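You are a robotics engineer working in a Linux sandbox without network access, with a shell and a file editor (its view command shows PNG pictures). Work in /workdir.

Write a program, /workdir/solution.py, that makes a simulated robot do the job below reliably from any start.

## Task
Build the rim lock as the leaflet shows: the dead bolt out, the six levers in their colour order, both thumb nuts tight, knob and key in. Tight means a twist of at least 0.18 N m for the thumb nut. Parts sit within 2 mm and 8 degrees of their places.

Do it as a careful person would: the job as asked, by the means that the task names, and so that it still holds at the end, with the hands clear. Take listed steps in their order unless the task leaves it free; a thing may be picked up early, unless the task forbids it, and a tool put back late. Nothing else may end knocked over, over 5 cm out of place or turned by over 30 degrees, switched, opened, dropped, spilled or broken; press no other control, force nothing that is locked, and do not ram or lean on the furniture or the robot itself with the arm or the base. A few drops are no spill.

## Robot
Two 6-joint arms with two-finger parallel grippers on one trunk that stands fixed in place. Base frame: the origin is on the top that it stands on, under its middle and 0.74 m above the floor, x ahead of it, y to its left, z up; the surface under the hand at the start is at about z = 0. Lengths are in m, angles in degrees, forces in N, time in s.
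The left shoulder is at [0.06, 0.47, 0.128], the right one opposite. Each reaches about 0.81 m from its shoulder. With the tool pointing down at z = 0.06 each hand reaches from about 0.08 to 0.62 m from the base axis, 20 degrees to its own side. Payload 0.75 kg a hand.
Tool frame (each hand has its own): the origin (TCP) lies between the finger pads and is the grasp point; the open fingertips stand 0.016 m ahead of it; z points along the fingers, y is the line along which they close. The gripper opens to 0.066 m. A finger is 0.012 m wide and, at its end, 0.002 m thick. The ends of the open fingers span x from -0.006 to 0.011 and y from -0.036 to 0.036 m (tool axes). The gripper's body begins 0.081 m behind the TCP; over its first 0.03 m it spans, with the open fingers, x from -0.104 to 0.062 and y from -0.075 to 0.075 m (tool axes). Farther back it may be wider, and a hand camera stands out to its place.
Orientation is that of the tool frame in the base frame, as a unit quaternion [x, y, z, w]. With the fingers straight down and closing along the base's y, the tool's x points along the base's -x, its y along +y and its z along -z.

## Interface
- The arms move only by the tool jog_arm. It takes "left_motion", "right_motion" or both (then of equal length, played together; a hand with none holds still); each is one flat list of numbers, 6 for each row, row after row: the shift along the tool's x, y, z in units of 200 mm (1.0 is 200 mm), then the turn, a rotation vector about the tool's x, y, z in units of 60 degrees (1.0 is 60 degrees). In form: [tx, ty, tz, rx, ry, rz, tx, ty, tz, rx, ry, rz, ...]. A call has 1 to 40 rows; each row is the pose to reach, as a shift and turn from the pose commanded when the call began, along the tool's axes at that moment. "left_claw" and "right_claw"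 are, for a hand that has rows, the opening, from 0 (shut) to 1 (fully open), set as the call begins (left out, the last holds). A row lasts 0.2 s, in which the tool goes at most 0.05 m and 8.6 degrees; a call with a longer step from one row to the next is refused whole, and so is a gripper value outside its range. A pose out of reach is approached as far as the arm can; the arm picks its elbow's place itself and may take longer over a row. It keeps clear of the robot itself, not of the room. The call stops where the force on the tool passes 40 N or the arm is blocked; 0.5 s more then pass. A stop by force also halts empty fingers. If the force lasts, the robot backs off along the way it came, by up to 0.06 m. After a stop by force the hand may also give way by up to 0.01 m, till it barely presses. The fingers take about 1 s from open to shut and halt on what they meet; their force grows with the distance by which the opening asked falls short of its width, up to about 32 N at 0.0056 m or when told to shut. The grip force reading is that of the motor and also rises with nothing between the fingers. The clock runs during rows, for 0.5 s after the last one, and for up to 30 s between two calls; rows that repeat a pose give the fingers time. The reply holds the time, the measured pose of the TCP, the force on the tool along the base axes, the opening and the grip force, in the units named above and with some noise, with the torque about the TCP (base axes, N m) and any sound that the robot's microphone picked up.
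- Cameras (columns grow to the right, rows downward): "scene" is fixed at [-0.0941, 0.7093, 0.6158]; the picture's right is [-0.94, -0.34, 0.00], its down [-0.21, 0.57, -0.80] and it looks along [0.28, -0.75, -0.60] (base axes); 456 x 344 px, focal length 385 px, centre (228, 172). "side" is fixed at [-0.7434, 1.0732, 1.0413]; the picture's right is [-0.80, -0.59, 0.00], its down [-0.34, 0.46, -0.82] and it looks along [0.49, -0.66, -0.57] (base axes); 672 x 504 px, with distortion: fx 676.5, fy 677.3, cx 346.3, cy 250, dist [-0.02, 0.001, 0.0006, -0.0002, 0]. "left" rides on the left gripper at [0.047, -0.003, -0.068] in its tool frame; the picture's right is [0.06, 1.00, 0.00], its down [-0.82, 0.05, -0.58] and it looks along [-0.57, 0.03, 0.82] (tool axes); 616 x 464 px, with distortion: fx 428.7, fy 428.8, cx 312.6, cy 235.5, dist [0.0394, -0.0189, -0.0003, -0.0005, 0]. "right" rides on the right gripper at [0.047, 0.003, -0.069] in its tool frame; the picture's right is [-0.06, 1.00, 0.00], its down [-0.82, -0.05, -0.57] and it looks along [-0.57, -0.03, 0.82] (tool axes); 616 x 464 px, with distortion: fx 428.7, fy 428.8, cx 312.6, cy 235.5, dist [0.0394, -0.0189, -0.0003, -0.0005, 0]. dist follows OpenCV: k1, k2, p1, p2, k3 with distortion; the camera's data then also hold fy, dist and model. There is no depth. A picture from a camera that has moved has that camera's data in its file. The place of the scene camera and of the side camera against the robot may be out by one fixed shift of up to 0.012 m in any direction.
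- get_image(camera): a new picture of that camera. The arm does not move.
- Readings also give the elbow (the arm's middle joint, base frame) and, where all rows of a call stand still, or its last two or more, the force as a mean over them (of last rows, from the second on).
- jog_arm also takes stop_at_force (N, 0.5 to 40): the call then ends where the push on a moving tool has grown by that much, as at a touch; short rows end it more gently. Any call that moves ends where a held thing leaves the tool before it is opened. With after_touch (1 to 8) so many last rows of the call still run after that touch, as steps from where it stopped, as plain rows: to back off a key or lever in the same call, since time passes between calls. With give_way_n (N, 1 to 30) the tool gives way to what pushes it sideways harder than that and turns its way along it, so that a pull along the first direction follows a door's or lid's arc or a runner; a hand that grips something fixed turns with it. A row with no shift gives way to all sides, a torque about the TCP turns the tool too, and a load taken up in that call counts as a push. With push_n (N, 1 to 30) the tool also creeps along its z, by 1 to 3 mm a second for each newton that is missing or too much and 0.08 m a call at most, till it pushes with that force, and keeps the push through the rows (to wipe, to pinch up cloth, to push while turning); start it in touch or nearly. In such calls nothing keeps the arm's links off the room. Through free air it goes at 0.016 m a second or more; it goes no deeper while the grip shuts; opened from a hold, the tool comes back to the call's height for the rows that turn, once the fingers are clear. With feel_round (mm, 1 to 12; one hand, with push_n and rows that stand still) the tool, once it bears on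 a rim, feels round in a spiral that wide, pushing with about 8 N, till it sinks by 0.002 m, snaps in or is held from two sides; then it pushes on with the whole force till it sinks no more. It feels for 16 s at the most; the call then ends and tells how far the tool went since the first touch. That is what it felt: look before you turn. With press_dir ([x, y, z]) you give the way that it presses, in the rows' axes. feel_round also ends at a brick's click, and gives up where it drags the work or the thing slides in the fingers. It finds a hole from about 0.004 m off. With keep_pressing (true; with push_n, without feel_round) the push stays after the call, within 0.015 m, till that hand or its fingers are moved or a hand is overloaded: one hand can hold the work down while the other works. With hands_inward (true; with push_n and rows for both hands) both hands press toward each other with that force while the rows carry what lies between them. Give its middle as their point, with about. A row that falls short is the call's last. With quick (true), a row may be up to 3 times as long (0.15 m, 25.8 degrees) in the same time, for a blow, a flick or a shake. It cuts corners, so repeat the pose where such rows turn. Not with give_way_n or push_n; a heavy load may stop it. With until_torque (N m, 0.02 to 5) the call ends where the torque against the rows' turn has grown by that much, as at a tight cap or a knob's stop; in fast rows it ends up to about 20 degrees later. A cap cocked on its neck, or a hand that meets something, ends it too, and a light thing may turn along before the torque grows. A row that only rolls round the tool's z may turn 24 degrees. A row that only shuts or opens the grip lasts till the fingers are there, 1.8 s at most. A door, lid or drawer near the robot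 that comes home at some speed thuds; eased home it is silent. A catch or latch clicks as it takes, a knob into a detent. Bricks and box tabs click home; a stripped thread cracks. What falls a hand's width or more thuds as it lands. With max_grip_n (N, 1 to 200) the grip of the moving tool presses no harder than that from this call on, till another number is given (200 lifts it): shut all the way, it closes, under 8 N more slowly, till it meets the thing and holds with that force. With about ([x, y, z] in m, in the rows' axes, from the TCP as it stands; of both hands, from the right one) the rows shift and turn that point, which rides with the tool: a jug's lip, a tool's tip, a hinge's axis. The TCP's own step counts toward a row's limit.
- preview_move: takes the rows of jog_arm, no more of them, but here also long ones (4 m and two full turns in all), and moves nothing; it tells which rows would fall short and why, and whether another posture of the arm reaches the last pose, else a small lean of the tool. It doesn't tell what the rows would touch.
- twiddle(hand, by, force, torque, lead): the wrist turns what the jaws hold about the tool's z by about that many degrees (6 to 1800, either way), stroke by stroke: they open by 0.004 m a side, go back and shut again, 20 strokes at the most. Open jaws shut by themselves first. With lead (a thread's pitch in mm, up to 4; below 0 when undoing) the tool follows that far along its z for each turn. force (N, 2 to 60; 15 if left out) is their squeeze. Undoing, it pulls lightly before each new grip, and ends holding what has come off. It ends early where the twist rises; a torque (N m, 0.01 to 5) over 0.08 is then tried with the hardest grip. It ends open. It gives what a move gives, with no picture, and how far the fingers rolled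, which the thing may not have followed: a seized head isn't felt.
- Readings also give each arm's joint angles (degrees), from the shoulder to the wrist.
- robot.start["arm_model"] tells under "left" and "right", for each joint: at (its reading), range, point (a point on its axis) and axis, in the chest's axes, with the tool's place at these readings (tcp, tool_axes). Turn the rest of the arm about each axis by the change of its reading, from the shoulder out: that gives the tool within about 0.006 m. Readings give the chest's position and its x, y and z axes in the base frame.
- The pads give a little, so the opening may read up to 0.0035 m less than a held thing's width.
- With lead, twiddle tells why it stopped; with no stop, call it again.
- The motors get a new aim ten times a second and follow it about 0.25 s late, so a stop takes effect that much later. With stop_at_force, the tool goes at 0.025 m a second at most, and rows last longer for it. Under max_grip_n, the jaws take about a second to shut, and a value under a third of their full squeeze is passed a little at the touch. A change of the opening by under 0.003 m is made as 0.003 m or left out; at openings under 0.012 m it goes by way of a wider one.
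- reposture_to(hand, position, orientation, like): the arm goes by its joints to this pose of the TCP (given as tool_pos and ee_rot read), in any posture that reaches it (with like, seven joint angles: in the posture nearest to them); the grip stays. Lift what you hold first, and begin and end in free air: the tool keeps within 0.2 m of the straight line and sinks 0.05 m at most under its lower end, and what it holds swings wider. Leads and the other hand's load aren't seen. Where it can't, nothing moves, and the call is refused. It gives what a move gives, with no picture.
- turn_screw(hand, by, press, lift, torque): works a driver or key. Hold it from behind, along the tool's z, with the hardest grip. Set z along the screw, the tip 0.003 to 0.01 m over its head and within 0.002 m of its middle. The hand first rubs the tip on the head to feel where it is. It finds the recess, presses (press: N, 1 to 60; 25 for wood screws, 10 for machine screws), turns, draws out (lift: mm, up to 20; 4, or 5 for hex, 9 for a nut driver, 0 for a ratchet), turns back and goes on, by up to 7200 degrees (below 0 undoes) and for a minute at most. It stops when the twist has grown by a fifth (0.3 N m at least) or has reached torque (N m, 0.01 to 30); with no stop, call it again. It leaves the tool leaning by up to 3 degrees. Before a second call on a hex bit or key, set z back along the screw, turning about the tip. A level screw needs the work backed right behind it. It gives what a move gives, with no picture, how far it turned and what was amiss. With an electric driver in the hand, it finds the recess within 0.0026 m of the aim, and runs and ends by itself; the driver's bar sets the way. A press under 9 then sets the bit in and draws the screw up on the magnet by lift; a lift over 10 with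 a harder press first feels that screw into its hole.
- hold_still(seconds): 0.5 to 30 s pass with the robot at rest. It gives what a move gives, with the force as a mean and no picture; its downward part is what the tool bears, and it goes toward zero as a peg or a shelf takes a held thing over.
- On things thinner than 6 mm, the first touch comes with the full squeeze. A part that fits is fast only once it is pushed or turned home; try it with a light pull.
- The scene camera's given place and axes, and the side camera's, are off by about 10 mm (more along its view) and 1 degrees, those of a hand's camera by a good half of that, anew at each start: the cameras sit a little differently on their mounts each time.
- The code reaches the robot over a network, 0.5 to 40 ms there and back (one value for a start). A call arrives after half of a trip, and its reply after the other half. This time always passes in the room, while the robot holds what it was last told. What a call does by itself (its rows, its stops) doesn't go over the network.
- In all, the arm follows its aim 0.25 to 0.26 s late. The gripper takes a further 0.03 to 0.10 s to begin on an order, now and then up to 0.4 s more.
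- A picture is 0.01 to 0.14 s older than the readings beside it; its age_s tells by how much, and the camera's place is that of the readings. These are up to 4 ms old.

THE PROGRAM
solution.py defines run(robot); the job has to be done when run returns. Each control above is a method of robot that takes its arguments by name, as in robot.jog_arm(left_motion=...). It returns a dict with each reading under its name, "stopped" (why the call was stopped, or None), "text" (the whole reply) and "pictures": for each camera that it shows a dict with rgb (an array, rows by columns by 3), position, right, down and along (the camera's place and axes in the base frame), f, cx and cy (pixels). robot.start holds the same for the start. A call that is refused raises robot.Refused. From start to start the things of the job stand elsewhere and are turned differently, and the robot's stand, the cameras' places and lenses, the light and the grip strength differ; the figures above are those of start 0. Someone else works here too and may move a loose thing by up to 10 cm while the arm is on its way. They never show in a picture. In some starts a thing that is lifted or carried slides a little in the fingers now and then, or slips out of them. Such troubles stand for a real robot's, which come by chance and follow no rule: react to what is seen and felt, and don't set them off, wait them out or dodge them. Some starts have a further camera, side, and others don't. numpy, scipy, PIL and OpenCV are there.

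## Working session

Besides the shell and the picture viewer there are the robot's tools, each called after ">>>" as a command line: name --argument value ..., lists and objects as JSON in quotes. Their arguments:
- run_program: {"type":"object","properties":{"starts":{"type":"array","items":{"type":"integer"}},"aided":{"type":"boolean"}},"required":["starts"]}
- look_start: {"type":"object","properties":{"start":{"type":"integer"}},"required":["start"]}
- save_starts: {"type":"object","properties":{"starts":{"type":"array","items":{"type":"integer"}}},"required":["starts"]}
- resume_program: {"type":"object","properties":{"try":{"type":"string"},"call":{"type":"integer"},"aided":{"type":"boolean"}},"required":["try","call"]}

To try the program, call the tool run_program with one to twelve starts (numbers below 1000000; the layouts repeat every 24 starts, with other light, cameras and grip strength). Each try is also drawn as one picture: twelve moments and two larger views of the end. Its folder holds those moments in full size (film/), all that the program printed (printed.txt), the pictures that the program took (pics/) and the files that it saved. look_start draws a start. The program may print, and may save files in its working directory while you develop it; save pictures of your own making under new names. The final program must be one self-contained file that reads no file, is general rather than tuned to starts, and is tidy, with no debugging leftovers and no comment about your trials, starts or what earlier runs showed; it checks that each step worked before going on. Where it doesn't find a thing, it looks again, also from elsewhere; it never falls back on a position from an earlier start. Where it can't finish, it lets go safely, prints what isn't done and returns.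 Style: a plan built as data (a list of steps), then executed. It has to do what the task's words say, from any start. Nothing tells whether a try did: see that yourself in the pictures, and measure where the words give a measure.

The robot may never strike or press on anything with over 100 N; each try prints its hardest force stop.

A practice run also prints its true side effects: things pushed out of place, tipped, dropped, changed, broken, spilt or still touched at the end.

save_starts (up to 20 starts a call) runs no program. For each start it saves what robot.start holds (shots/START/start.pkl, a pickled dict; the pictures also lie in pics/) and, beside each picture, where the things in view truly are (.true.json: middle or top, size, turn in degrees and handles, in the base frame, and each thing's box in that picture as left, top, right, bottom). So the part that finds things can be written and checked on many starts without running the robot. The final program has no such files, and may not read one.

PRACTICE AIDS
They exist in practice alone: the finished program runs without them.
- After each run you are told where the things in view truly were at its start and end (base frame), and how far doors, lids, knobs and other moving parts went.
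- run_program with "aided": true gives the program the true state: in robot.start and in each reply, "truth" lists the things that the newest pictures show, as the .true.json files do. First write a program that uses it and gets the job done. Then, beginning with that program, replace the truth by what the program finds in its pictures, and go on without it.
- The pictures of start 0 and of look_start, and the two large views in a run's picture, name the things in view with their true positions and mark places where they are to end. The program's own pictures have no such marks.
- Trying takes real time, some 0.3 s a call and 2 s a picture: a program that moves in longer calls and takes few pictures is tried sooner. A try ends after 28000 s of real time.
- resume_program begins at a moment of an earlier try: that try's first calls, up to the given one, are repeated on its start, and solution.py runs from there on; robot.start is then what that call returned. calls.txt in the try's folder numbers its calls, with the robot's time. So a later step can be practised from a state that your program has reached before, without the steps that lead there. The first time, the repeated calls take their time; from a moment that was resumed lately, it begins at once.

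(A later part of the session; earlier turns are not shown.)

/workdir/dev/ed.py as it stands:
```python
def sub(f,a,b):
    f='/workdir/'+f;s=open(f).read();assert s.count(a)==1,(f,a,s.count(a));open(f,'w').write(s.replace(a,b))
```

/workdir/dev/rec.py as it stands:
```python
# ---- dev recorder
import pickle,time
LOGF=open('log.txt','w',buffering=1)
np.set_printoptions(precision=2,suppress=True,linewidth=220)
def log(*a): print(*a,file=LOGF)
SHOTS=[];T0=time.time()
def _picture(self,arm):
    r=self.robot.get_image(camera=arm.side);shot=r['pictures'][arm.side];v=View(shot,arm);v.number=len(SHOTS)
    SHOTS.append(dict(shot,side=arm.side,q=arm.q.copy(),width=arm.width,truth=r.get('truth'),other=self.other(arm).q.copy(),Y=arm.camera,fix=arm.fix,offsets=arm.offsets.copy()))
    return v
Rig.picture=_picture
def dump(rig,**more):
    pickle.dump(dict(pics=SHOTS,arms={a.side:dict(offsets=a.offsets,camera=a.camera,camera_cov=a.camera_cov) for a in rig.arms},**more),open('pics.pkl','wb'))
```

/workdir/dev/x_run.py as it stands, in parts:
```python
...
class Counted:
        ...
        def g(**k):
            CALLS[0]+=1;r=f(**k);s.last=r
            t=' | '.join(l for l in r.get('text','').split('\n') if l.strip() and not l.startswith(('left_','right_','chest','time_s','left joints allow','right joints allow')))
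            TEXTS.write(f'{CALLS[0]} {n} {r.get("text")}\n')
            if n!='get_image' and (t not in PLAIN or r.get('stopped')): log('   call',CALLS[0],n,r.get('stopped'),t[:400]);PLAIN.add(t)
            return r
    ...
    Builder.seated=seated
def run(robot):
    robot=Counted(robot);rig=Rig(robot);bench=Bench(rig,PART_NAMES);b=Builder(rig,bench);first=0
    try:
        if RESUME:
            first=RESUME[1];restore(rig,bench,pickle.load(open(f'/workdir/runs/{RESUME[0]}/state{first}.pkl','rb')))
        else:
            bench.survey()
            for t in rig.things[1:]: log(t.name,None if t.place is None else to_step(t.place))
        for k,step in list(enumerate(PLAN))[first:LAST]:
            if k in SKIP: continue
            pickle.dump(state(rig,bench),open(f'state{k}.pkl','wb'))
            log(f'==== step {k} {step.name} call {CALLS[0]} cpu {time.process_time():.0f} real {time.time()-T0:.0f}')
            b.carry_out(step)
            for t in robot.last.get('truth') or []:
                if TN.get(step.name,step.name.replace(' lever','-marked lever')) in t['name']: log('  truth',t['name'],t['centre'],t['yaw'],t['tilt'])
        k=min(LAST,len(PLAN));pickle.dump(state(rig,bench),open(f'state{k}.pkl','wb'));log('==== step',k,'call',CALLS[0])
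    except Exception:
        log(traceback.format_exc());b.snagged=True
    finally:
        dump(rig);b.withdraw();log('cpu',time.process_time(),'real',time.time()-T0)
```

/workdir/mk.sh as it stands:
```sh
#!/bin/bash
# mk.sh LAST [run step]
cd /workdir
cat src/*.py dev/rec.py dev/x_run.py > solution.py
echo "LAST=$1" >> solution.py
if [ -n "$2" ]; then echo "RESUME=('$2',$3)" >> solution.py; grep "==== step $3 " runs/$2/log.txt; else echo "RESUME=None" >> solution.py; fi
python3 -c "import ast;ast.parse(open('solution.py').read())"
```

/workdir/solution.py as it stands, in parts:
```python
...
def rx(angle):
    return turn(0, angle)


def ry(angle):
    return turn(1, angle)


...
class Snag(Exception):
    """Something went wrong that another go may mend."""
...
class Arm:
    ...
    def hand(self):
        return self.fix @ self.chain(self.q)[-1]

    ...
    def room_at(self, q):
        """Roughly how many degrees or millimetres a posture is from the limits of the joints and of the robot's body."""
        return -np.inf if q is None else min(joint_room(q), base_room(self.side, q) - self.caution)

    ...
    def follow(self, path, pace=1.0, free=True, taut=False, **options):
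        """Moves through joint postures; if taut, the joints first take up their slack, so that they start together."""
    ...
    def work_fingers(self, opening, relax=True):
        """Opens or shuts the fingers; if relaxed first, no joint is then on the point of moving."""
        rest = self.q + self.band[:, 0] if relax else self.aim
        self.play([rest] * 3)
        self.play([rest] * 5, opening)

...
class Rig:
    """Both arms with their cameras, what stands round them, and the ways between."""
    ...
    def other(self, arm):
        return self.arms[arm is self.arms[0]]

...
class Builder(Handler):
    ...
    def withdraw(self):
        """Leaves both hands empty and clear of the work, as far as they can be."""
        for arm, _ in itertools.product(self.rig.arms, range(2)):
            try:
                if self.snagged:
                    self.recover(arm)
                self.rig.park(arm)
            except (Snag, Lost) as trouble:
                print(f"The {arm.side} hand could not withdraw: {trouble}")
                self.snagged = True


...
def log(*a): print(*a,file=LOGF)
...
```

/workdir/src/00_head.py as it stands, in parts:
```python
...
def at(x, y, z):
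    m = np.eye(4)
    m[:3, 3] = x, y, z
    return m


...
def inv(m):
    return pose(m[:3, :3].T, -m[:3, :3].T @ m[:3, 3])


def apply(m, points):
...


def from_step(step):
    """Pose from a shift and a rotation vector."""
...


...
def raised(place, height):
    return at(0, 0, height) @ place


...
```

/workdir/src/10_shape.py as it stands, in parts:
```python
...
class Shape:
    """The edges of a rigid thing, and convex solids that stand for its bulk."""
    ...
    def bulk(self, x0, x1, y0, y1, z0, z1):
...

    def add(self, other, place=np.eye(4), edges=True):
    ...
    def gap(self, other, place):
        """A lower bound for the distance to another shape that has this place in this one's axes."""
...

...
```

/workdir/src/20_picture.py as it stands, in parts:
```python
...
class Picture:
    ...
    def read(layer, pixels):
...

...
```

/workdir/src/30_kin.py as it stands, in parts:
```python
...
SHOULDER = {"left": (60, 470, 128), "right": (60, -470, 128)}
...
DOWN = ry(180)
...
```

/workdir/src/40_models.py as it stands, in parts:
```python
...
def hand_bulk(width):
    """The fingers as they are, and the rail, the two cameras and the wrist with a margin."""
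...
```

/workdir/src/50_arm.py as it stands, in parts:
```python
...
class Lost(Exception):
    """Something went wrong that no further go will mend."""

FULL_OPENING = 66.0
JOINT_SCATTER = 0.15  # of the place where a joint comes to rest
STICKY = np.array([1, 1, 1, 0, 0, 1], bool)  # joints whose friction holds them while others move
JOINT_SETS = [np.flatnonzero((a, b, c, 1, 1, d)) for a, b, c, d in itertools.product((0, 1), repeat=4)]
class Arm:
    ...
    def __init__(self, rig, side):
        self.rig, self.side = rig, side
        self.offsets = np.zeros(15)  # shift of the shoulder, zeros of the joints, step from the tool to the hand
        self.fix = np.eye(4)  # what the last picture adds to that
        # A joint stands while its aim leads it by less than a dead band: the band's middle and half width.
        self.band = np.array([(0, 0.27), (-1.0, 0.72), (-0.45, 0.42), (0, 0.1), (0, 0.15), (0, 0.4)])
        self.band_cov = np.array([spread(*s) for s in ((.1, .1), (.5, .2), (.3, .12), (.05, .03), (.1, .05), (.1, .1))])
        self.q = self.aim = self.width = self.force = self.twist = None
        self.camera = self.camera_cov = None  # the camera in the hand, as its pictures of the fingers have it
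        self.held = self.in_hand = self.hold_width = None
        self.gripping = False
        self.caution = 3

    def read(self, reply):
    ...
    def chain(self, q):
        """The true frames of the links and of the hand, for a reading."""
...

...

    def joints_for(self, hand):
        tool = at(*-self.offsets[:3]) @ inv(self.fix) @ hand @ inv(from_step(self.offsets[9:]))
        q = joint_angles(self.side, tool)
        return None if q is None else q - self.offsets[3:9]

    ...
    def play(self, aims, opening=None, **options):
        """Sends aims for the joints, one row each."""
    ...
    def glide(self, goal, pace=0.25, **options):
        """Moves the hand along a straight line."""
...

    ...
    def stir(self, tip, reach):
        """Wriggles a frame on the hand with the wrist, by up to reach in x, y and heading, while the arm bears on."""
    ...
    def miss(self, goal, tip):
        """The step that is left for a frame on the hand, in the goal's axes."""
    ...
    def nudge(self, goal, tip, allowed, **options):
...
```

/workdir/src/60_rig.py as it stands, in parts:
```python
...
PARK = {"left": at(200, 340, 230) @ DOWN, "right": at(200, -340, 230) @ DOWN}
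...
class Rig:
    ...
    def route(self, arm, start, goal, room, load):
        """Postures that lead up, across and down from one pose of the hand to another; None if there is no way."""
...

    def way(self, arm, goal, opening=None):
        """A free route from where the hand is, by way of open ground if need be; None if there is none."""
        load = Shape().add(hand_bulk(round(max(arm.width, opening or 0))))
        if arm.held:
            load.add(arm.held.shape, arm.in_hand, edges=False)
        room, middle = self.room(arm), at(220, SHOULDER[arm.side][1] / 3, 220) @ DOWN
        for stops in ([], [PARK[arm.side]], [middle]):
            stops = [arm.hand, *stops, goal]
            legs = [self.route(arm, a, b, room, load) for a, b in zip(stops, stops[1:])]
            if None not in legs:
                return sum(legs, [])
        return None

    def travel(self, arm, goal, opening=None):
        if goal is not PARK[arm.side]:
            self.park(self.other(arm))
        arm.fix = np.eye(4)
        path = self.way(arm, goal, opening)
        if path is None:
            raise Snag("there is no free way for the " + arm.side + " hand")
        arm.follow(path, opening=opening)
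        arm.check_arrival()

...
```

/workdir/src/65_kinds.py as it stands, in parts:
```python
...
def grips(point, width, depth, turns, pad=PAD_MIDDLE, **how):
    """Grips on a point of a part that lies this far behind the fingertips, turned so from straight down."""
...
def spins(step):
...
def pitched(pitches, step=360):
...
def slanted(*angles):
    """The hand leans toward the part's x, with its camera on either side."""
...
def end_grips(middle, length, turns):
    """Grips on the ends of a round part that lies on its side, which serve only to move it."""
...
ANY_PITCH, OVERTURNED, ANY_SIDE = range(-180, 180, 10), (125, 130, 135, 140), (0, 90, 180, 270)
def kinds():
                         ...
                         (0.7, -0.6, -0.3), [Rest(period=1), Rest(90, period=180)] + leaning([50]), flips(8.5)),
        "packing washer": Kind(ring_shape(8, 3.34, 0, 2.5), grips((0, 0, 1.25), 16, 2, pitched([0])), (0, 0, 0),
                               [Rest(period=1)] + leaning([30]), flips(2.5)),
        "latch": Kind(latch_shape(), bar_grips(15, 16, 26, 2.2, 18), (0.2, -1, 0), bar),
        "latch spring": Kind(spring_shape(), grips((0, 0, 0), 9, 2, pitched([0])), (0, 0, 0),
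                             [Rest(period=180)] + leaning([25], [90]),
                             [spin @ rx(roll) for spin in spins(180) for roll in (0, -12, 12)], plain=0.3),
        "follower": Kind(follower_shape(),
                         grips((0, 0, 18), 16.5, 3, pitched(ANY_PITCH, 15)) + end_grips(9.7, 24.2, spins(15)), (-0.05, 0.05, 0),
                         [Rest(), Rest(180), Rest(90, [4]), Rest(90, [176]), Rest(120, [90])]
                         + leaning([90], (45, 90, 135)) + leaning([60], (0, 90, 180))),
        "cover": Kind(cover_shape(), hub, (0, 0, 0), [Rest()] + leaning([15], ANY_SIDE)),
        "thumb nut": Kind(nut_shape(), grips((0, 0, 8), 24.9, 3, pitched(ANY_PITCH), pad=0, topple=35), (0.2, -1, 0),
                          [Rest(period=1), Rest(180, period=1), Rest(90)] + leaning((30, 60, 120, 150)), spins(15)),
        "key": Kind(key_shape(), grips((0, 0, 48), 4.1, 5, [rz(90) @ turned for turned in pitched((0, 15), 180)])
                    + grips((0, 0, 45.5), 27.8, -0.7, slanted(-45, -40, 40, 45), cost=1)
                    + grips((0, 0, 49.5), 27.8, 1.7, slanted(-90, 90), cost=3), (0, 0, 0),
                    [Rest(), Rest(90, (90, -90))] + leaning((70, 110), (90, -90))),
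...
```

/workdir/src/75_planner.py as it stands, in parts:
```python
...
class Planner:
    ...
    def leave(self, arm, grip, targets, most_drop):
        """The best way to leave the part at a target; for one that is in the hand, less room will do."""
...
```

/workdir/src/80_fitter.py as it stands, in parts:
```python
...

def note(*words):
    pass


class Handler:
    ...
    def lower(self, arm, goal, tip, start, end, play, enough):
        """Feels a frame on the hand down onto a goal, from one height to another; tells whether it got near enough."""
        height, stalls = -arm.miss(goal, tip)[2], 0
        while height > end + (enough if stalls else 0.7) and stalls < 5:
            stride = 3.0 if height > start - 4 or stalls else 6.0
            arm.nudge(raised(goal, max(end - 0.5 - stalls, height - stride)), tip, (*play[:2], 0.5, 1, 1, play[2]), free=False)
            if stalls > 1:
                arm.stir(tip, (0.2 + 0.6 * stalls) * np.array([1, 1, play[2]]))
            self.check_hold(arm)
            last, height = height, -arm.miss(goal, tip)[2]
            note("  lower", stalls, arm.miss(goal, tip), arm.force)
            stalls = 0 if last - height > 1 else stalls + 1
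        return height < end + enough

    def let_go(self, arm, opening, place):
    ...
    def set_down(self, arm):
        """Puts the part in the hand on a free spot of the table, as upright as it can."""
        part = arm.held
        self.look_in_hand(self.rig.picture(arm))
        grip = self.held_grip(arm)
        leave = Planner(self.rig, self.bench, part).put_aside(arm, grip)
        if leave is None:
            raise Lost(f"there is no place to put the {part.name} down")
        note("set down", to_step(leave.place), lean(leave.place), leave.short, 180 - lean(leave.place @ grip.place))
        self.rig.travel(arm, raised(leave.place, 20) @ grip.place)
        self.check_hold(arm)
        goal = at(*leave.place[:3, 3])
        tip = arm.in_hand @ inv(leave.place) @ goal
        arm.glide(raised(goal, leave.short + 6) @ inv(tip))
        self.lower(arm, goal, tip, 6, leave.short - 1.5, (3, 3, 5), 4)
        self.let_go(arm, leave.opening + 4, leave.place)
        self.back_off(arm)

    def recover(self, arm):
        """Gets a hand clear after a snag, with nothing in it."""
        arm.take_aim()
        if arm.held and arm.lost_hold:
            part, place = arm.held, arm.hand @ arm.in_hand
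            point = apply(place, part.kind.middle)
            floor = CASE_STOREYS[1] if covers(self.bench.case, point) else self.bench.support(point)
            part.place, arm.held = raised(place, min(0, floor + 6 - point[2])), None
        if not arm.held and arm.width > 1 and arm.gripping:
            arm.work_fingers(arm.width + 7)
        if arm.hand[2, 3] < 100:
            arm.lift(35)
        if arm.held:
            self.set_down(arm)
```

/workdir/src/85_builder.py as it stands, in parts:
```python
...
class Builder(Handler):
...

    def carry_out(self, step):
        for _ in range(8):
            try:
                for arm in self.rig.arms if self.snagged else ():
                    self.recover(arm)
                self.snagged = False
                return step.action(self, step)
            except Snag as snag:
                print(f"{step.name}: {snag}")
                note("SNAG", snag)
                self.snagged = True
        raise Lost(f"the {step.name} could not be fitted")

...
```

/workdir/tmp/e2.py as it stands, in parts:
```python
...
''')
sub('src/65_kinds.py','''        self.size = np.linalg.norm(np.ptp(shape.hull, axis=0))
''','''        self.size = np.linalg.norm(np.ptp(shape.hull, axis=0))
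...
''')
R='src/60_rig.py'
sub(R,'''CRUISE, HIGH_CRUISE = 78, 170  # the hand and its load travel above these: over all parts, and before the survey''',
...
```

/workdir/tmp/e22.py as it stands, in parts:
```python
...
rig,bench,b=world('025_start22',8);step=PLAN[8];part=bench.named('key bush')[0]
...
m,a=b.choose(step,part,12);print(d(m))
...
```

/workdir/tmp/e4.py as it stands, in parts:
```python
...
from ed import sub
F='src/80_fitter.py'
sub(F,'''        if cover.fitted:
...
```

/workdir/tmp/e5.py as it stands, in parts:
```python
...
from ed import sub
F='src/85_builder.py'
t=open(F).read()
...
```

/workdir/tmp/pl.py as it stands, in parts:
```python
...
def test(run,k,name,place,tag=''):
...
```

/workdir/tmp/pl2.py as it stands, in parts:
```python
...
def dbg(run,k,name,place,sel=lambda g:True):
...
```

```bash
cd /workdir && cp -r src src_025 && cat dev/ed.py && cat > tmp/e.py <<'E'
exec(open('/workdir/dev/ed.py').read())
s=open('src/60_rig.py').read()
a=s.index('    def way(self');b=s.index('    def travel(self')
s=s[:a]+'''    def way(self, arm, goal, opening=None):
        """A free route from where the hand is, if need be by open ground and round corners; None if there is none."""
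        def beside(end):
            return [end @ at(0, 0, -120)] + [at(*apply(spin, (90, 0, 30))) @ end for spin in spins(45)]

        def leg(start, end, stops):
            direct = self.route(arm, start, end, room, load)
            for stop in () if direct else stops:
                first = self.route(arm, start, stop, room, load)
                second = first and self.route(arm, stop, end, room, load)
                if second:
                    return first + second
            return direct

        room, load, park = self.room(arm), arm.bulk(opening), PARK[arm.side]
        plain = leg(arm.hand, goal, [park, at(220, SHOULDER[arm.side][1] / 3, 220) @ DOWN])
        out = None if plain else leg(arm.hand, park, beside(arm.hand))
        back = out and leg(park, goal, beside(goal))
        return out + back if back else plain

'''+s[b:]
open('src/60_rig.py','w').write(s)
sub('50_arm','''    def joints_for(self, hand):''','''    def bulk(self, opening=None):
        """The hand, at least as wide as this opening, with what it holds."""
        shape = Shape().add(hand_bulk(round(max(self.width, opening or 0))))
        return shape.add(self.held.shape, self.in_hand, edges=False) if self.held else shape

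    def joints_for(self, hand):''')
sub('65_kinds','''                         grips((0, 0, 18), 16.5, 3, pitched(ANY_PITCH, 15)) + end_grips(9.7, 24.2, spins(15)), (-0.05, 0.05, 0),''',
'''                         grips((0, 0, 18), 16.5, 3, pitched(ANY_PITCH, 15)) + end_grips(9.7, 24.2, spins(15))
                         + grips((0, 0, 16), 16.5, 3, slanted(70, 80, 90, 100), topple=40), (-0.05, 0.05, 0),''')
sub('80_fitter','''        height, stalls = -arm.miss(goal, tip)[2], 0
        while height > end + (enough if stalls else 0.7) and stalls < 5:
            stride = 3.0 if height > start - 4 or stalls else 6.0
            arm.nudge(raised(goal, max(end - 0.5 - stalls, height - stride)), tip, (*play[:2], 0.5, 1, 1, play[2]), free=False)
            if stalls > 1:
                arm.stir(tip, (0.2 + 0.6 * stalls) * np.array([1, 1, play[2]]))
''','''        height, stalls, allowed = -arm.miss(goal, tip)[2], 0, (*play[:2], 0.5, 1, 1, play[2])
        while height > end + (enough if stalls else 0.7) and stalls < len(COAXING):
            (aside, stirring), stride = COAXING[stalls], 3.0 if height > start - 4 or stalls else 6.0
            led = at(aside or 0, 0, 0) @ tip
            if aside is not None:
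                arm.nudge(raised(goal, height + 2.5), led, allowed, free=False)
            arm.nudge(raised(goal, max(end - 0.5 - stalls, height - stride)), led, allowed, free=False)
            if stirring and -arm.miss(goal, tip)[2] > height - 1:
                arm.stir(tip, stirring * np.array([1, 1, play[2]]))
''')
sub('80_fitter','''

def note(*words):''','''# What is tried, one after another, where a part does not sink: lifting it off to come down so far aside, and stirring so far.
COAXING = (None, 0), (None, 0), (None, 1.5), (0, 0), (0.8, 0), (-0.8, 0), (0, 2.2), (1.5, 0), (-1.5, 0), (0, 2.8)


def note(*words):''')
sub('80_fitter','''        if leave is None:
            raise Lost(f"there is no place to put the {part.name} down")
''','''        if leave is None or not self.rig.way(arm, raised(leave.place, 20) @ grip.place):
            return self.leave_here(arm)
''')
sub('80_fitter','''    def recover(self, arm):''','''    def leave_here(self, arm):
        """Lowers the part in the hand to whatever is under it, and lets it go."""
        start, room, load = arm.hand, self.rig.room(arm), arm.bulk()
        depth = next(depth for depth in itertools.count(0, 2) if room.gap(load, raised(start, -depth - 2)) < 0)
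        arm.glide(raised(start, -depth))
        self.let_go(arm, arm.width + 7, arm.hand @ arm.in_hand)
        arm.glide(start)

    def recover(self, arm):''')
sub('85_builder','''    def carry_out(self, step):
''','''    def carry_out(self, step):
        for arm in self.rig.arms:
            arm.caution = CAUTION
''')
sub('50_arm','        self.caution = 3\n','        self.caution = CAUTION\n')
sub('50_arm','''FULL_OPENING = 66.0
''','''FULL_OPENING = 66.0
CAUTION = 3  # room to spare between the hand and the arm's base, until the robot asks for more
''')
E
python3 tmp/e.py; cat >> tmp/e22.py <<'E'
for h in (30,65,100,130):
    arm.q=arm.joints_for(raised(H,h));arm.held=part;arm.in_hand=inv(m.grip.place);arm.width=13
    t=time.time();w=rig.way(arm,raised(m.leave.place,28)@m.grip.place);print(h,w and len(w),time.time()-t)
    if h==30 and w:
        for q in w: print(arm.chain(q)[-1][:3,3],q)
E
python3 tmp/e22.py | tail -22
```

```text
def sub(f,a,b):
    f='/workdir/'+f;s=open(f).read();assert s.count(a)==1,(f,a,s.count(a));open(f,'w').write(s.replace(a,b))
31 right [117.29  -2.71 110.15  -6.02  58.47  34.3 ] [array([-82.92, -21.41,   0.01,   0.39,   1.  ,   4.6 ])]
32 right [ 113.24   11.98  117.56  -26.29   23.78 -130.19] [array([-82.63, -19.76,   0.  ,   0.  ,   0.  ,   0.52])]
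33 right [ 112.13   10.1   111.47  -19.7    30.88 -139.81] [array([-82.94, -21.31,  -1.89,  -0.06,  -0.03,   0.48])]
r c8 w13.9 take(23,2,t30) leave(20,3,t30,l0)
[[ -0.01   1.    -0.   -82.54]
 [  0.87   0.01   0.5  -29.83]
 [  0.5    0.    -0.87  17.24]
 [  0.     0.     0.     1.  ]]
0 0.6 stand1/6 | 0.6 stand1/6 14.597153998763957
15 7.3 stand2/6 | 7.9 leaflet37/14 16.852047935898035
30 8.9 stand2/6 | 14.0 leaflet37/14 19.2009271095325
45 10.5 stand2/6 | 20.1 leaflet37/14 21.624587808286897
60 12.3 stand2/6 | 26.1 leaflet37/14 24.10776971675904
75 10.6 stand3/15 | 32.2 leaflet37/14 26.638337641169997
90 6.3 stand3/15 | 36.8 stand3/15 29.206695999612613
105 2.0 stand3/15 | 39.5 stand3/15 31.551678952846288
120 -2.3 stand3/15 | 45.7 stand3/15 30.28246788695344
135 -6.3 stand3/15 | 51.9 stand3/15 29.136672981770573
150 -9.5 stand3/15 | 58.0 stand3/15 28.09352345665198
165 -12.7 stand3/15 | 64.2 stand3/15 27.136033149929688
180 -15.9 stand3/15 | 70.3 stand3/15 26.250145513460126
195 -19.2 stand3/15 | 76.5 stand3/15 25.42407507529157Traceback (most recent call last):
  File "/workdir/tmp/e.py", line 26, in <module>
    sub('50_arm','''    def joints_for(self, hand):''','''    def bulk(self, opening=None):
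    ~~~^^^^^^^^^^^^^^^^^^^^^^^^^^^^^^^^^^^^^^^^^^^^^^^^^^^^^^^^^^^^^^^^^^^^^^^^^^^^^^^^^^^^
            """The hand, at least as wide as this opening, with what it holds."""
            ^^^^^^^^^^^^^^^^^^^^^^^^^^^^^^^^^^^^^^^^^^^^^^^^^^^^^^^^^^^^^^^^^^^^^
    ...<2 lines>...
    
    
        def joints_for(self, hand):''')
        ^^^^^^^^^^^^^^^^^^^^^^^^^^^^^^^
  File "<string>", line 2, in sub
FileNotFoundError: [Errno 2] No such file or directory: '/workdir/50_arm'
Traceback (most recent call last):
  File "/workdir/tmp/e22.py", line 17, in <module>
    t=time.time();w=rig.way(arm,raised(m.leave.place,28)@m.grip.place);print(h,w and len(w),time.time()-t)
                    ~~~~~~~^^^^^^^^^^^^^^^^^^^^^^^^^^^^^^^^^^^^^^^^^^^
  File "/workdir/src/60_rig.py", line 103, in way
    room, load, park = self.room(arm), arm.bulk(opening), PARK[arm.side]
                                       ^^^^^^^^
AttributeError: 'Arm' object has no attribute 'bulk'
```

```bash
cd /workdir && cat > dev/ed.py <<'E'
def sub(f,a,b):
    f='/workdir/'+(f if '/' in f else f'src/{f}.py');s=open(f).read();assert s.count(a)==1,(f,a,s.count(a));open(f,'w').write(s.replace(a,b))
E
python3 tmp/e.py; python3 tmp/e22.py | tail -n +23; cat > tmp/e8.py <<'E'
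exec(open('/workdir/tmp/pl2.py').read().split("if __name__=='__main__':\n  dbg")[0])
for P in ([231.01,-239.59,18.84,13.56,-119.43,7.41],[327.05,-61.64,18.72,128.87,-51.74,75.72],[323.65,-61.01,18.69,46.32,-112.8,27.06]):
    test('025_start8',13,'follower',lambda p:from_step(P))
dbg('025_start8',13,'follower',lambda p:from_step(P),lambda g:g.topple==40)
E
python3 tmp/e8.py
```

```text
30 11 0.590857982635498
[-82.54 -29.83  58.74] [ 112.14   12.99  112.67  -22.15   27.05 -135.98]
[-82.54 -29.83  70.24] [ 112.14   11.73  111.87  -20.67   28.94 -137.67]
[-82.   -89.82 151.16] [ 116.29   -4.87  115.79  -17.27   42.11 -139.46]
[-82.   -89.82 151.16] [ 116.29   -4.87  115.79  -17.27   42.11 -139.46]
[-82.   -89.82 151.16] [ 116.29   -4.87  115.79  -17.27   42.11 -139.46]
[ 200. -340.  230.] [ 42.01 -32.02 118.76   1.95  92.29  45.68]
[ 200. -340.  230.] [ 42.01 -32.02 118.76   1.95  92.29  45.68]
[ 200. -340.  230.] [ 42.01 -32.02 118.76   1.95  92.29  45.68]
[133.51  12.33  70.24] [ 90.84  40.92  62.98 -23.53  91.66 -52.64]
[133.51  12.33  62.26] [ 90.84  41.4   63.67 -23.51  90.6  -52.14]
[133.51  12.33  54.29] [ 90.84  41.92  64.3  -23.5   89.56 -51.65]
65 10 0.5740642547607422
100 None 0.5529031753540039
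130 None 0.5568516254425049
follower  8 2.8s 0.8s | direct None | aside r c14 w16.5 take(26,1,t30) leave(22,0,t50,l40) (40, array([325., -60.]), False)
follower  8 7.6s 2.7s | direct None | aside r c13 w16.5 take(30,0,t29) leave(22,5,t50,l40) (40, array([295.,  75.]), False)
follower  8 6.9s 0.8s | direct None | aside r c11 w16.5 take(30,0,t30) leave(22,0,t50,l40) (40, array([325., -60.]), False)
follower 640
   left pitch 70 [11.  0. 24.] [(50, None, '-25.2 parts board/17')] leave (5.8, 40, 0)
   right pitch 70 [11.  0. 24.] [(50, 15.0, '-25.2 parts board/17')] leave (5.8, 40, 0)
   left pitch -70 [14. -0. 17.] [(50, None, '-1.4 peg strip/15')] leave (6.0, 40, 0)
   right pitch -70 [14. -0. 17.] [(50, 13.0, '-1.4 peg strip/15')] leave (5.8, 40, 0)
   left pitch 80 [13.  0. 22.] [(40, None, '-0.5 parts board/17')] leave (7.4, 40, 0)
   right pitch 80 [13.  0. 22.] [(40, 5.0, '-0.5 parts board/17')] leave (7.5, 40, 0)
   left pitch -80 [14. -0. 15.] [(40, None, '4.5 stand/0')] leave (7.5, 40, 0)
   right pitch -80 [14. -0. 15.] [(40, 6.0, '4.5 stand/0')] leave (7.5, 40, 0)
   left pitch 90 [13.  0. 20.] [(30, None, '4.9 stand/7')] leave (9.5, 40, 0)
   right pitch 90 [13.  0. 20.] [(30, 14.0, '4.9 stand/7')] leave (9.5, 40, 0)
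   left pitch -90 [13. -0. 12.] [(30, None, '4.9 stand/0')] leave (10.7, 40, 5)
   right pitch -90 [13. -0. 12.] [(30, 15.0, '4.9 stand/0')] leave (12.2, 40, 5)
   left pitch 100 [14.  0. 17.] [(20, None, '5.5 stand/7')] leave (13.8, 40, 0)
   right pitch 100 [14.  0. 17.] [(20, 17.0, '5.5 stand/7')] leave (13.5, 40, 0)
   left pitch -100 [13. -0. 10.] [(20, None, '5.5 stand/0')] leave (26.3, 88, 0)
   right pitch -100 [13. -0. 10.] [(20, 29.0, '5.5 stand/0')] leave (25.7, 88, 0)
```

```bash
cd /workdir && cat > tmp/e.py <<'E'
exec(open('/workdir/dev/ed.py').read())
sub('dev/x_run.py','''            b.carry_out(step)
''','''            NOW[0]=k if RNG.random()<INJECT.get(k,0) else None
            try: b.carry_out(step)
            except Exception:
                log(traceback.format_exc());note('SNAG','GAVE UP');b.snagged=True;GAVE.append(k)
                if len(GAVE)>1: break
''')
sub('dev/x_run.py','''def run(robot):''','''INJECT={};NOW=[None];RNG=np.random.default_rng();GAVE=[];_travel=Rig.travel
def _slippy(self,arm,goal,opening=None):
    if NOW[0] is None or not arm.held: return _travel(self,arm,goal,opening)
    NOW[0]=None;self.park(self.other(arm));arm.fix=np.eye(4);path=self.way(arm,goal)
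    i=int(np.argmax(np.abs(np.diff(path,axis=0)).max(1)));f=min(1,RNG.uniform(0,1.15));tilt=RNG.uniform(-12,12,2)
    H=arm.chain(path[i]+f*(path[i+1]-path[i]))[-1];q=arm.joints_for(raised(H,8)@rx(tilt[0])@ry(tilt[1]))
    arm.follow(path[:i+1]+[q if arm.room_at(q)>5 else arm.joints_for(H)]);note('INJECT',f,tilt,arm.hand[:3,3])
    arm.work_fingers(arm.width+6);arm.work_fingers(0);raise Snag('INJECT')
Rig.travel=_slippy
def run(robot):''')
sub('95_run','''    except (Snag, Lost) as trouble:''','''    except Exception as trouble:''')
E
python3 tmp/e.py; ./mk.sh 99; echo "SKIP=(0,1,2,3,4,5,6,7,9,12,15);quick_nuts()" >> solution.py
```

```text
(no output)
```

>>> run_program --starts '[22,19,3,20,12,17]' --aided true

```text
start 22: the program ran to its end; ended at 1019 s after 466 calls; force stops 0; side effects: none; picture: runs/026_start22/film.png
truly, at the start (base frame, m): dead bolt middle [0.274, 0.229, 0.031], turned 103.0 degrees; red-marked lever middle [0.214, -0.206, 0.021], turned 79.0 degrees; white-marked lever middle [0.253, -0.313, 0.021], turned 79.0 degrees; blue-marked lever middle [0.157, -0.195, 0.021], turned 79.0 degrees; black-marked lever middle [0.196, -0.302, 0.021], turned 79.0 degrees; green-marked lever middle [0.271, -0.217, 0.021], turned 79.0 degrees; purple-marked lever middle [0.139, -0.291, 0.021], turned 79.0 degrees; packing washer middle [0.137, 0.297, 0.022], turned 103.0 degrees; key bush middle [-0.079, -0.021, 0.005], turned 50.0 degrees; latch bolt middle [0.219, 0.217, 0.029], turned 103.0 degrees; knob follower middle [0.068, 0.275, 0.012], turned 139.0 degrees; latch spring middle [0.25, 0.332, 0.016], turned 13.0 degrees; rim lock cover middle [0.018, -0.197, 0.03], turned 82.0 degrees; door knob middle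 [-0.035, 0.272, 0.034], turned -150.0 degrees; pipe key middle [0.152, 0.232, 0.042], turned 103.0 degrees; thumb nut middle [0.244, 0.083, 0.007], turned -42.0 degrees
truly, at the end (base frame, m): dead bolt middle [0.274, 0.229, 0.031], turned 103.0 degrees; red-marked lever middle [0.214, -0.206, 0.021], turned 79.0 degrees; white-marked lever middle [0.253, -0.313, 0.021], turned 79.0 degrees; blue-marked lever middle [0.157, -0.195, 0.021], turned 79.0 degrees; black-marked lever middle [0.196, -0.302, 0.021], turned 79.0 degrees; green-marked lever middle [0.271, -0.217, 0.021], turned 79.0 degrees; purple-marked lever middle [0.139, -0.291, 0.021], turned 79.0 degrees; packing washer middle [0.137, 0.297, 0.022], turned 103.0 degrees; key bush middle [0.147, 0.008, 0.016], turned 141.0 degrees; latch bolt middle [0.089, 0.04, 0.02], turned 91.0 degrees; knob follower middle [0.089, 0.014, 0.021], turned 89.0 degrees; latch spring middle [0.25, 0.332, 0.017], turned 13.0 degrees; rim lock cover middle [0.117, 0.01, 0.041], turned 90.0 degrees; door knob middle [-0.061, 0.12, 0.033], turned 114.0 degrees; pipe key middle [0.147, 0.008, 0.05], turned 90.0 degrees; thumb nut middle [0.15, 0.057, 0.047], turned -98.0 degrees
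key bush: there is no free way for the left hand
key bush: there is no free way for the left hand
knob: the arm was stopped: stopped in row 7 (left hand): the held thing left the tool; the commanded pose is now the measured one

start 19: the program ran to its end; ended at 653 s after 379 calls; force stops 0; side effects: none; picture: runs/026_start19/film.png
truly, at the start (base frame, m): dead bolt middle [0.07, -0.189, 0.031], turned -96.0 degrees; red-marked lever middle [0.099, 0.181, 0.021], turned -81.0 degrees; white-marked lever middle [0.027, 0.269, 0.021], turned -81.0 degrees; blue-marked lever middle [0.156, 0.19, 0.021], turned -81.0 degrees; black-marked lever middle [0.084, 0.278, 0.021], turned -81.0 degrees; green-marked lever middle [0.042, 0.172, 0.021], turned -81.0 degrees; purple-marked lever middle [0.141, 0.287, 0.021], turned -81.0 degrees; packing washer middle [0.177, -0.298, 0.022], turned -96.0 degrees; latch bolt middle [0.125, -0.196, 0.029], turned -96.0 degrees; knob follower middle [-0.016, -0.307, 0.008], turned 53.0 degrees; latch spring middle [0.059, -0.295, 0.016], turned 174.0 degrees; rim lock cover middle [0.288, 0.257, 0.03], turned -90.0 degrees; door knob middle [0.356, -0.262, 0.034], turned -147.0 degrees; pipe key middle [0.184, -0.231, 0.042], turned -96.0 degrees; thumb nut middle [0.292, -0.062, 0.007], turned 88.0 degrees; thumb nut middle [0.306, 0.049, 0.007], turned 11.0 degrees
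truly, at the end (base frame, m): dead bolt middle [0.07, -0.189, 0.031], turned -96.0 degrees; red-marked lever middle [0.099, 0.181, 0.021], turned -81.0 degrees; white-marked lever middle [0.027, 0.269, 0.021], turned -81.0 degrees; blue-marked lever middle [0.156, 0.19, 0.021], turned -81.0 degrees; black-marked lever middle [0.084, 0.278, 0.021], turned -81.0 degrees; green-marked lever middle [0.042, 0.172, 0.021], turned -81.0 degrees; purple-marked lever middle [0.141, 0.287, 0.021], turned -81.0 degrees; packing washer middle [0.177, -0.298, 0.022], turned -96.0 degrees; latch bolt middle [0.211, -0.04, 0.02], turned -90.0 degrees; knob follower middle [0.212, -0.014, 0.021], turned -89.0 degrees; latch spring middle [0.059, -0.295, 0.017], turned 174.0 degrees; rim lock cover middle [0.184, -0.009, 0.041], turned -90.0 degrees; door knob middle [0.212, -0.017, 0.048], turned -89.0 degrees; pipe key middle [0.154, -0.007, 0.05], turned -89.0 degrees; thumb nut middle [0.151, 0.039, 0.047], turned 64.0 degrees; thumb nut middle [0.15, -0.056, 0.047], turned -42.0 degrees
key bush: the key bush does not sit right

start 3: the program ran to its end; ended at 582 s after 344 calls; force stops 0; side effects: none; picture: runs/026_start3/film.png
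truly, at the start (base frame, m): dead bolt middle [0.042, -0.192, 0.031], turned -93.0 degrees; red-marked lever middle [0.1, 0.169, 0.021], turned -80.0 degrees; white-marked lever middle [0.025, 0.255, 0.021], turned -80.0 degrees; blue-marked lever middle [0.157, 0.179, 0.021], turned -80.0 degrees; black-marked lever middle [0.082, 0.265, 0.021], turned -80.0 degrees; green-marked lever middle [0.043, 0.158, 0.021], turned -80.0 degrees; purple-marked lever middle [0.139, 0.276, 0.021], turned -80.0 degrees; packing washer middle [0.155, -0.295, 0.022], turned -93.0 degrees; key bush middle [0.182, -0.398, 0.005], turned 110.0 degrees; latch bolt middle [0.098, -0.195, 0.029], turned -93.0 degrees; knob follower middle [0.279, -0.053, 0.012], turned -72.0 degrees; latch spring middle [0.037, -0.298, 0.016], turned 177.0 degrees; rim lock cover middle [0.288, 0.233, 0.03], turned -82.0 degrees; door knob middle [0.266, -0.375, 0.019], turned 152.0 degrees; pipe key middle [0.158, -0.228, 0.042], turned -93.0 degrees; thumb nut middle [0.347, -0.251, 0.007], turned 77.0 degrees
truly, at the end (base frame, m): dead bolt middle [0.042, -0.192, 0.031], turned -93.0 degrees; red-marked lever middle [0.1, 0.169, 0.021], turned -80.0 degrees; white-marked lever middle [0.025, 0.255, 0.021], turned -80.0 degrees; blue-marked lever middle [0.157, 0.179, 0.021], turned -80.0 degrees; black-marked lever middle [0.082, 0.265, 0.021], turned -80.0 degrees; green-marked lever middle [0.043, 0.158, 0.021], turned -80.0 degrees; purple-marked lever middle [0.139, 0.276, 0.021], turned -80.0 degrees; packing washer middle [0.155, -0.295, 0.022], turned -93.0 degrees; key bush middle [0.152, -0.009, 0.016], turned 74.0 degrees; latch bolt middle [0.211, -0.04, 0.02], turned -90.0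 degrees; knob follower middle [0.211, -0.014, 0.021], turned -90.0 degrees; latch spring middle [0.037, -0.298, 0.017], turned 177.0 degrees; rim lock cover middle [0.183, -0.01, 0.041], turned -90.0 degrees; door knob middle [0.211, -0.018, 0.048], turned 90.0 degrees; pipe key middle [0.153, -0.008, 0.05], turned -90.0 degrees; thumb nut middle [0.149, 0.038, 0.047], turned 71.0 degrees
follower: the follower is not where it was
thumb nut: the arm was stopped: stopped in row 7 (right hand): the held thing left the tool; the commanded pose is now the measured one

start 20: the program ran to its end; ended at 633 s after 382 calls; force stops 0; side effects: none; picture: runs/026_start20/film.png
truly, at the start (base frame, m): dead bolt middle [0.057, -0.205, 0.031], turned -90.0 degrees; red-marked lever middle [0.088, 0.178, 0.021], turned -94.0 degrees; white-marked lever middle [0.038, 0.28, 0.021], turned -94.0 degrees; blue-marked lever middle [0.146, 0.173, 0.021], turned -94.0 degrees; black-marked lever middle [0.096, 0.275, 0.021], turned -94.0 degrees; green-marked lever middle [0.031, 0.182, 0.021], turned -94.0 degrees; purple-marked lever middle [0.154, 0.271, 0.021], turned -94.0 degrees; key bush middle [0.253, -0.374, 0.005], turned 164.0 degrees; latch bolt middle [0.113, -0.205, 0.029], turned -90.0 degrees; knob follower middle [0.208, -0.274, 0.024], turned 76.0 degrees; latch spring middle [0.057, -0.311, 0.016], turned -180.0 degrees; rim lock cover middle [0.312, 0.206, 0.03], turned -93.0 degrees; door knob middle [-0.016, -0.292, 0.034], turned -108.0 degrees; pipe key middle [0.175, -0.235, 0.042], turned -90.0 degrees; thumb nut middle [0.335, -0.37, 0.007], turned 125.0 degrees; thumb nut middle [0.245, -0.217, 0.012], turned 85.0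 degrees
truly, at the end (base frame, m): dead bolt middle [0.057, -0.205, 0.031], turned -90.0 degrees; red-marked lever middle [0.088, 0.178, 0.021], turned -94.0 degrees; white-marked lever middle [0.038, 0.28, 0.021], turned -94.0 degrees; blue-marked lever middle [0.146, 0.173, 0.021], turned -94.0 degrees; black-marked lever middle [0.096, 0.275, 0.021], turned -94.0 degrees; green-marked lever middle [0.031, 0.182, 0.021], turned -94.0 degrees; purple-marked lever middle [0.154, 0.271, 0.021], turned -94.0 degrees; packing washer middle [0.175, -0.302, 0.022], turned -90.0 degrees; key bush middle [0.153, -0.008, 0.016], turned 141.0 degrees; latch bolt middle [0.211, -0.04, 0.02], turned -90.0 degrees; knob follower middle [0.211, -0.014, 0.021], turned -91.0 degrees; latch spring middle [0.057, -0.311, 0.016], turned 180.0 degrees; rim lock cover middle [0.183, -0.009, 0.041], turned -90.0 degrees; door knob middle [0.211, -0.018, 0.048], turned 179.0 degrees; pipe key middle [0.153, -0.008, 0.05], turned -90.0 degrees; thumb nut middle [0.15, -0.057, 0.047], turned 155.0 degrees

start 12: the program ran to its end; ended at 1064 s after 519 calls; force stops 0; side effects: none; picture: runs/026_start12/film.png
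truly, at the start (base frame, m): dead bolt middle [0.037, -0.198, 0.031], turned -91.0 degrees; red-marked lever middle [0.074, 0.185, 0.021], turned -86.0 degrees; white-marked lever middle [0.009, 0.279, 0.021], turned -86.0 degrees; blue-marked lever middle [0.132, 0.19, 0.021], turned -86.0 degrees; black-marked lever middle [0.067, 0.283, 0.021], turned -86.0 degrees; green-marked lever middle [0.016, 0.181, 0.021], turned -86.0 degrees; purple-marked lever middle [0.125, 0.287, 0.021], turned -86.0 degrees; packing washer middle [0.153, -0.296, 0.022], turned -91.0 degrees; key bush middle [0.255, -0.151, 0.007], turned 29.0 degrees; latch bolt middle [0.093, -0.199, 0.029], turned -91.0 degrees; knob follower middle [-0.028, -0.155, 0.008], turned -80.0 degrees; latch spring middle [0.036, -0.304, 0.016], turned 179.0 degrees; rim lock cover middle [0.292, 0.26, 0.03], turned -115.0 degrees; door knob middle [-0.025, -0.215, 0.034], turned -70.0 degrees; pipe key middle [0.154, -0.229, 0.042], turned -91.0 degrees; thumb nut middle [0.269, -0.072, 0.007], turned 70.0 degrees
truly, at the end (base frame, m): dead bolt middle [0.037, -0.198, 0.031], turned -91.0 degrees; red-marked lever middle [0.074, 0.185, 0.021], turned -86.0 degrees; white-marked lever middle [0.009, 0.279, 0.021], turned -86.0 degrees; blue-marked lever middle [0.132, 0.19, 0.021], turned -86.0 degrees; black-marked lever middle [0.067, 0.283, 0.021], turned -86.0 degrees; green-marked lever middle [0.016, 0.181, 0.021], turned -86.0 degrees; purple-marked lever middle [0.125, 0.287, 0.021], turned -86.0 degrees; packing washer middle [0.153, -0.296, 0.022], turned -91.0 degrees; key bush middle [0.154, -0.008, 0.016], turned 44.0 degrees; latch bolt middle [0.212, -0.04, 0.02], turned -91.0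 degrees; knob follower middle [0.211, -0.014, 0.021], turned -90.0 degrees; latch spring middle [0.036, -0.304, 0.017], turned 179.0 degrees; rim lock cover middle [0.183, -0.01, 0.041], turned -90.0 degrees; door knob middle [0.211, -0.018, 0.048], turned -90.0 degrees; pipe key middle [0.153, -0.008, 0.05], turned -90.0 degrees; thumb nut middle [0.15, -0.057, 0.047], turned 78.0 degrees

start 17: the program ran to its end; ended at 758 s after 422 calls; force stops 0; side effects: none; picture: runs/026_start17/film.png
truly, at the start (base frame, m): dead bolt middle [0.032, -0.219, 0.031], turned -90.0 degrees; red-marked lever middle [0.082, 0.199, 0.021], turned -85.0 degrees; white-marked lever middle [0.015, 0.291, 0.021], turned -85.0 degrees; blue-marked lever middle [0.14, 0.205, 0.021], turned -85.0 degrees; black-marked lever middle [0.073, 0.297, 0.021], turned -85.0 degrees; green-marked lever middle [0.025, 0.193, 0.021], turned -85.0 degrees; purple-marked lever middle [0.131, 0.302, 0.021], turned -85.0 degrees; packing washer middle [0.149, -0.316, 0.022], turned -90.0 degrees; key bush middle [0.355, -0.071, 0.005], turned -75.0 degrees; latch bolt middle [0.088, -0.22, 0.029], turned -90.0 degrees; knob follower middle [-0.037, -0.318, 0.008], turned 88.0 degrees; latch spring middle [0.032, -0.325, 0.016], turned 180.0 degrees; rim lock cover middle [0.291, 0.251, 0.03], turned -73.0 degrees; door knob middle [0.207, -0.309, 0.034], turned -161.0 degrees; pipe key middle [0.15, -0.249, 0.042], turned -90.0 degrees; thumb nut middle [0.285, -0.075, 0.007], turned -128.0 degrees
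truly, at the end (base frame, m): dead bolt middle [0.032, -0.219, 0.031], turned -90.0 degrees; red-marked lever middle [0.082, 0.199, 0.021], turned -85.0 degrees; white-marked lever middle [0.015, 0.291, 0.021], turned -85.0 degrees; blue-marked lever middle [0.14, 0.205, 0.021], turned -85.0 degrees; black-marked lever middle [0.073, 0.297, 0.021], turned -85.0 degrees; green-marked lever middle [0.025, 0.193, 0.021], turned -85.0 degrees; purple-marked lever middle [0.131, 0.302, 0.021], turned -85.0 degrees; packing washer middle [0.149, -0.316, 0.022], turned -90.0 degrees; key bush middle [0.153, -0.008, 0.016], turned -113.0 degrees; latch bolt middle [0.211, -0.039, 0.02], turned -91.0 degrees; knob follower middle [0.211, -0.015, 0.021], turned -91.0 degrees; latch spring middle [0.032, -0.325, 0.017], turned 180.0 degrees; rim lock cover middle [0.183, -0.01, 0.041], turned -90.0 degrees; door knob middle [0.211, -0.018, 0.048], turned -91.0 degrees; pipe key middle [0.094, 0.001, 0.003], turned 31.0 degrees; thumb nut middle [0.15, -0.057, 0.047], turned -155.0 degrees
key: the key does not sit right
key: there is no way to take the key
key: there is no way to take the key
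key: there is no way to take the key
key: there is no way to take the key
key: there is no way to take the key
key: there is no way to take the key
key: there is no way to take the key
```

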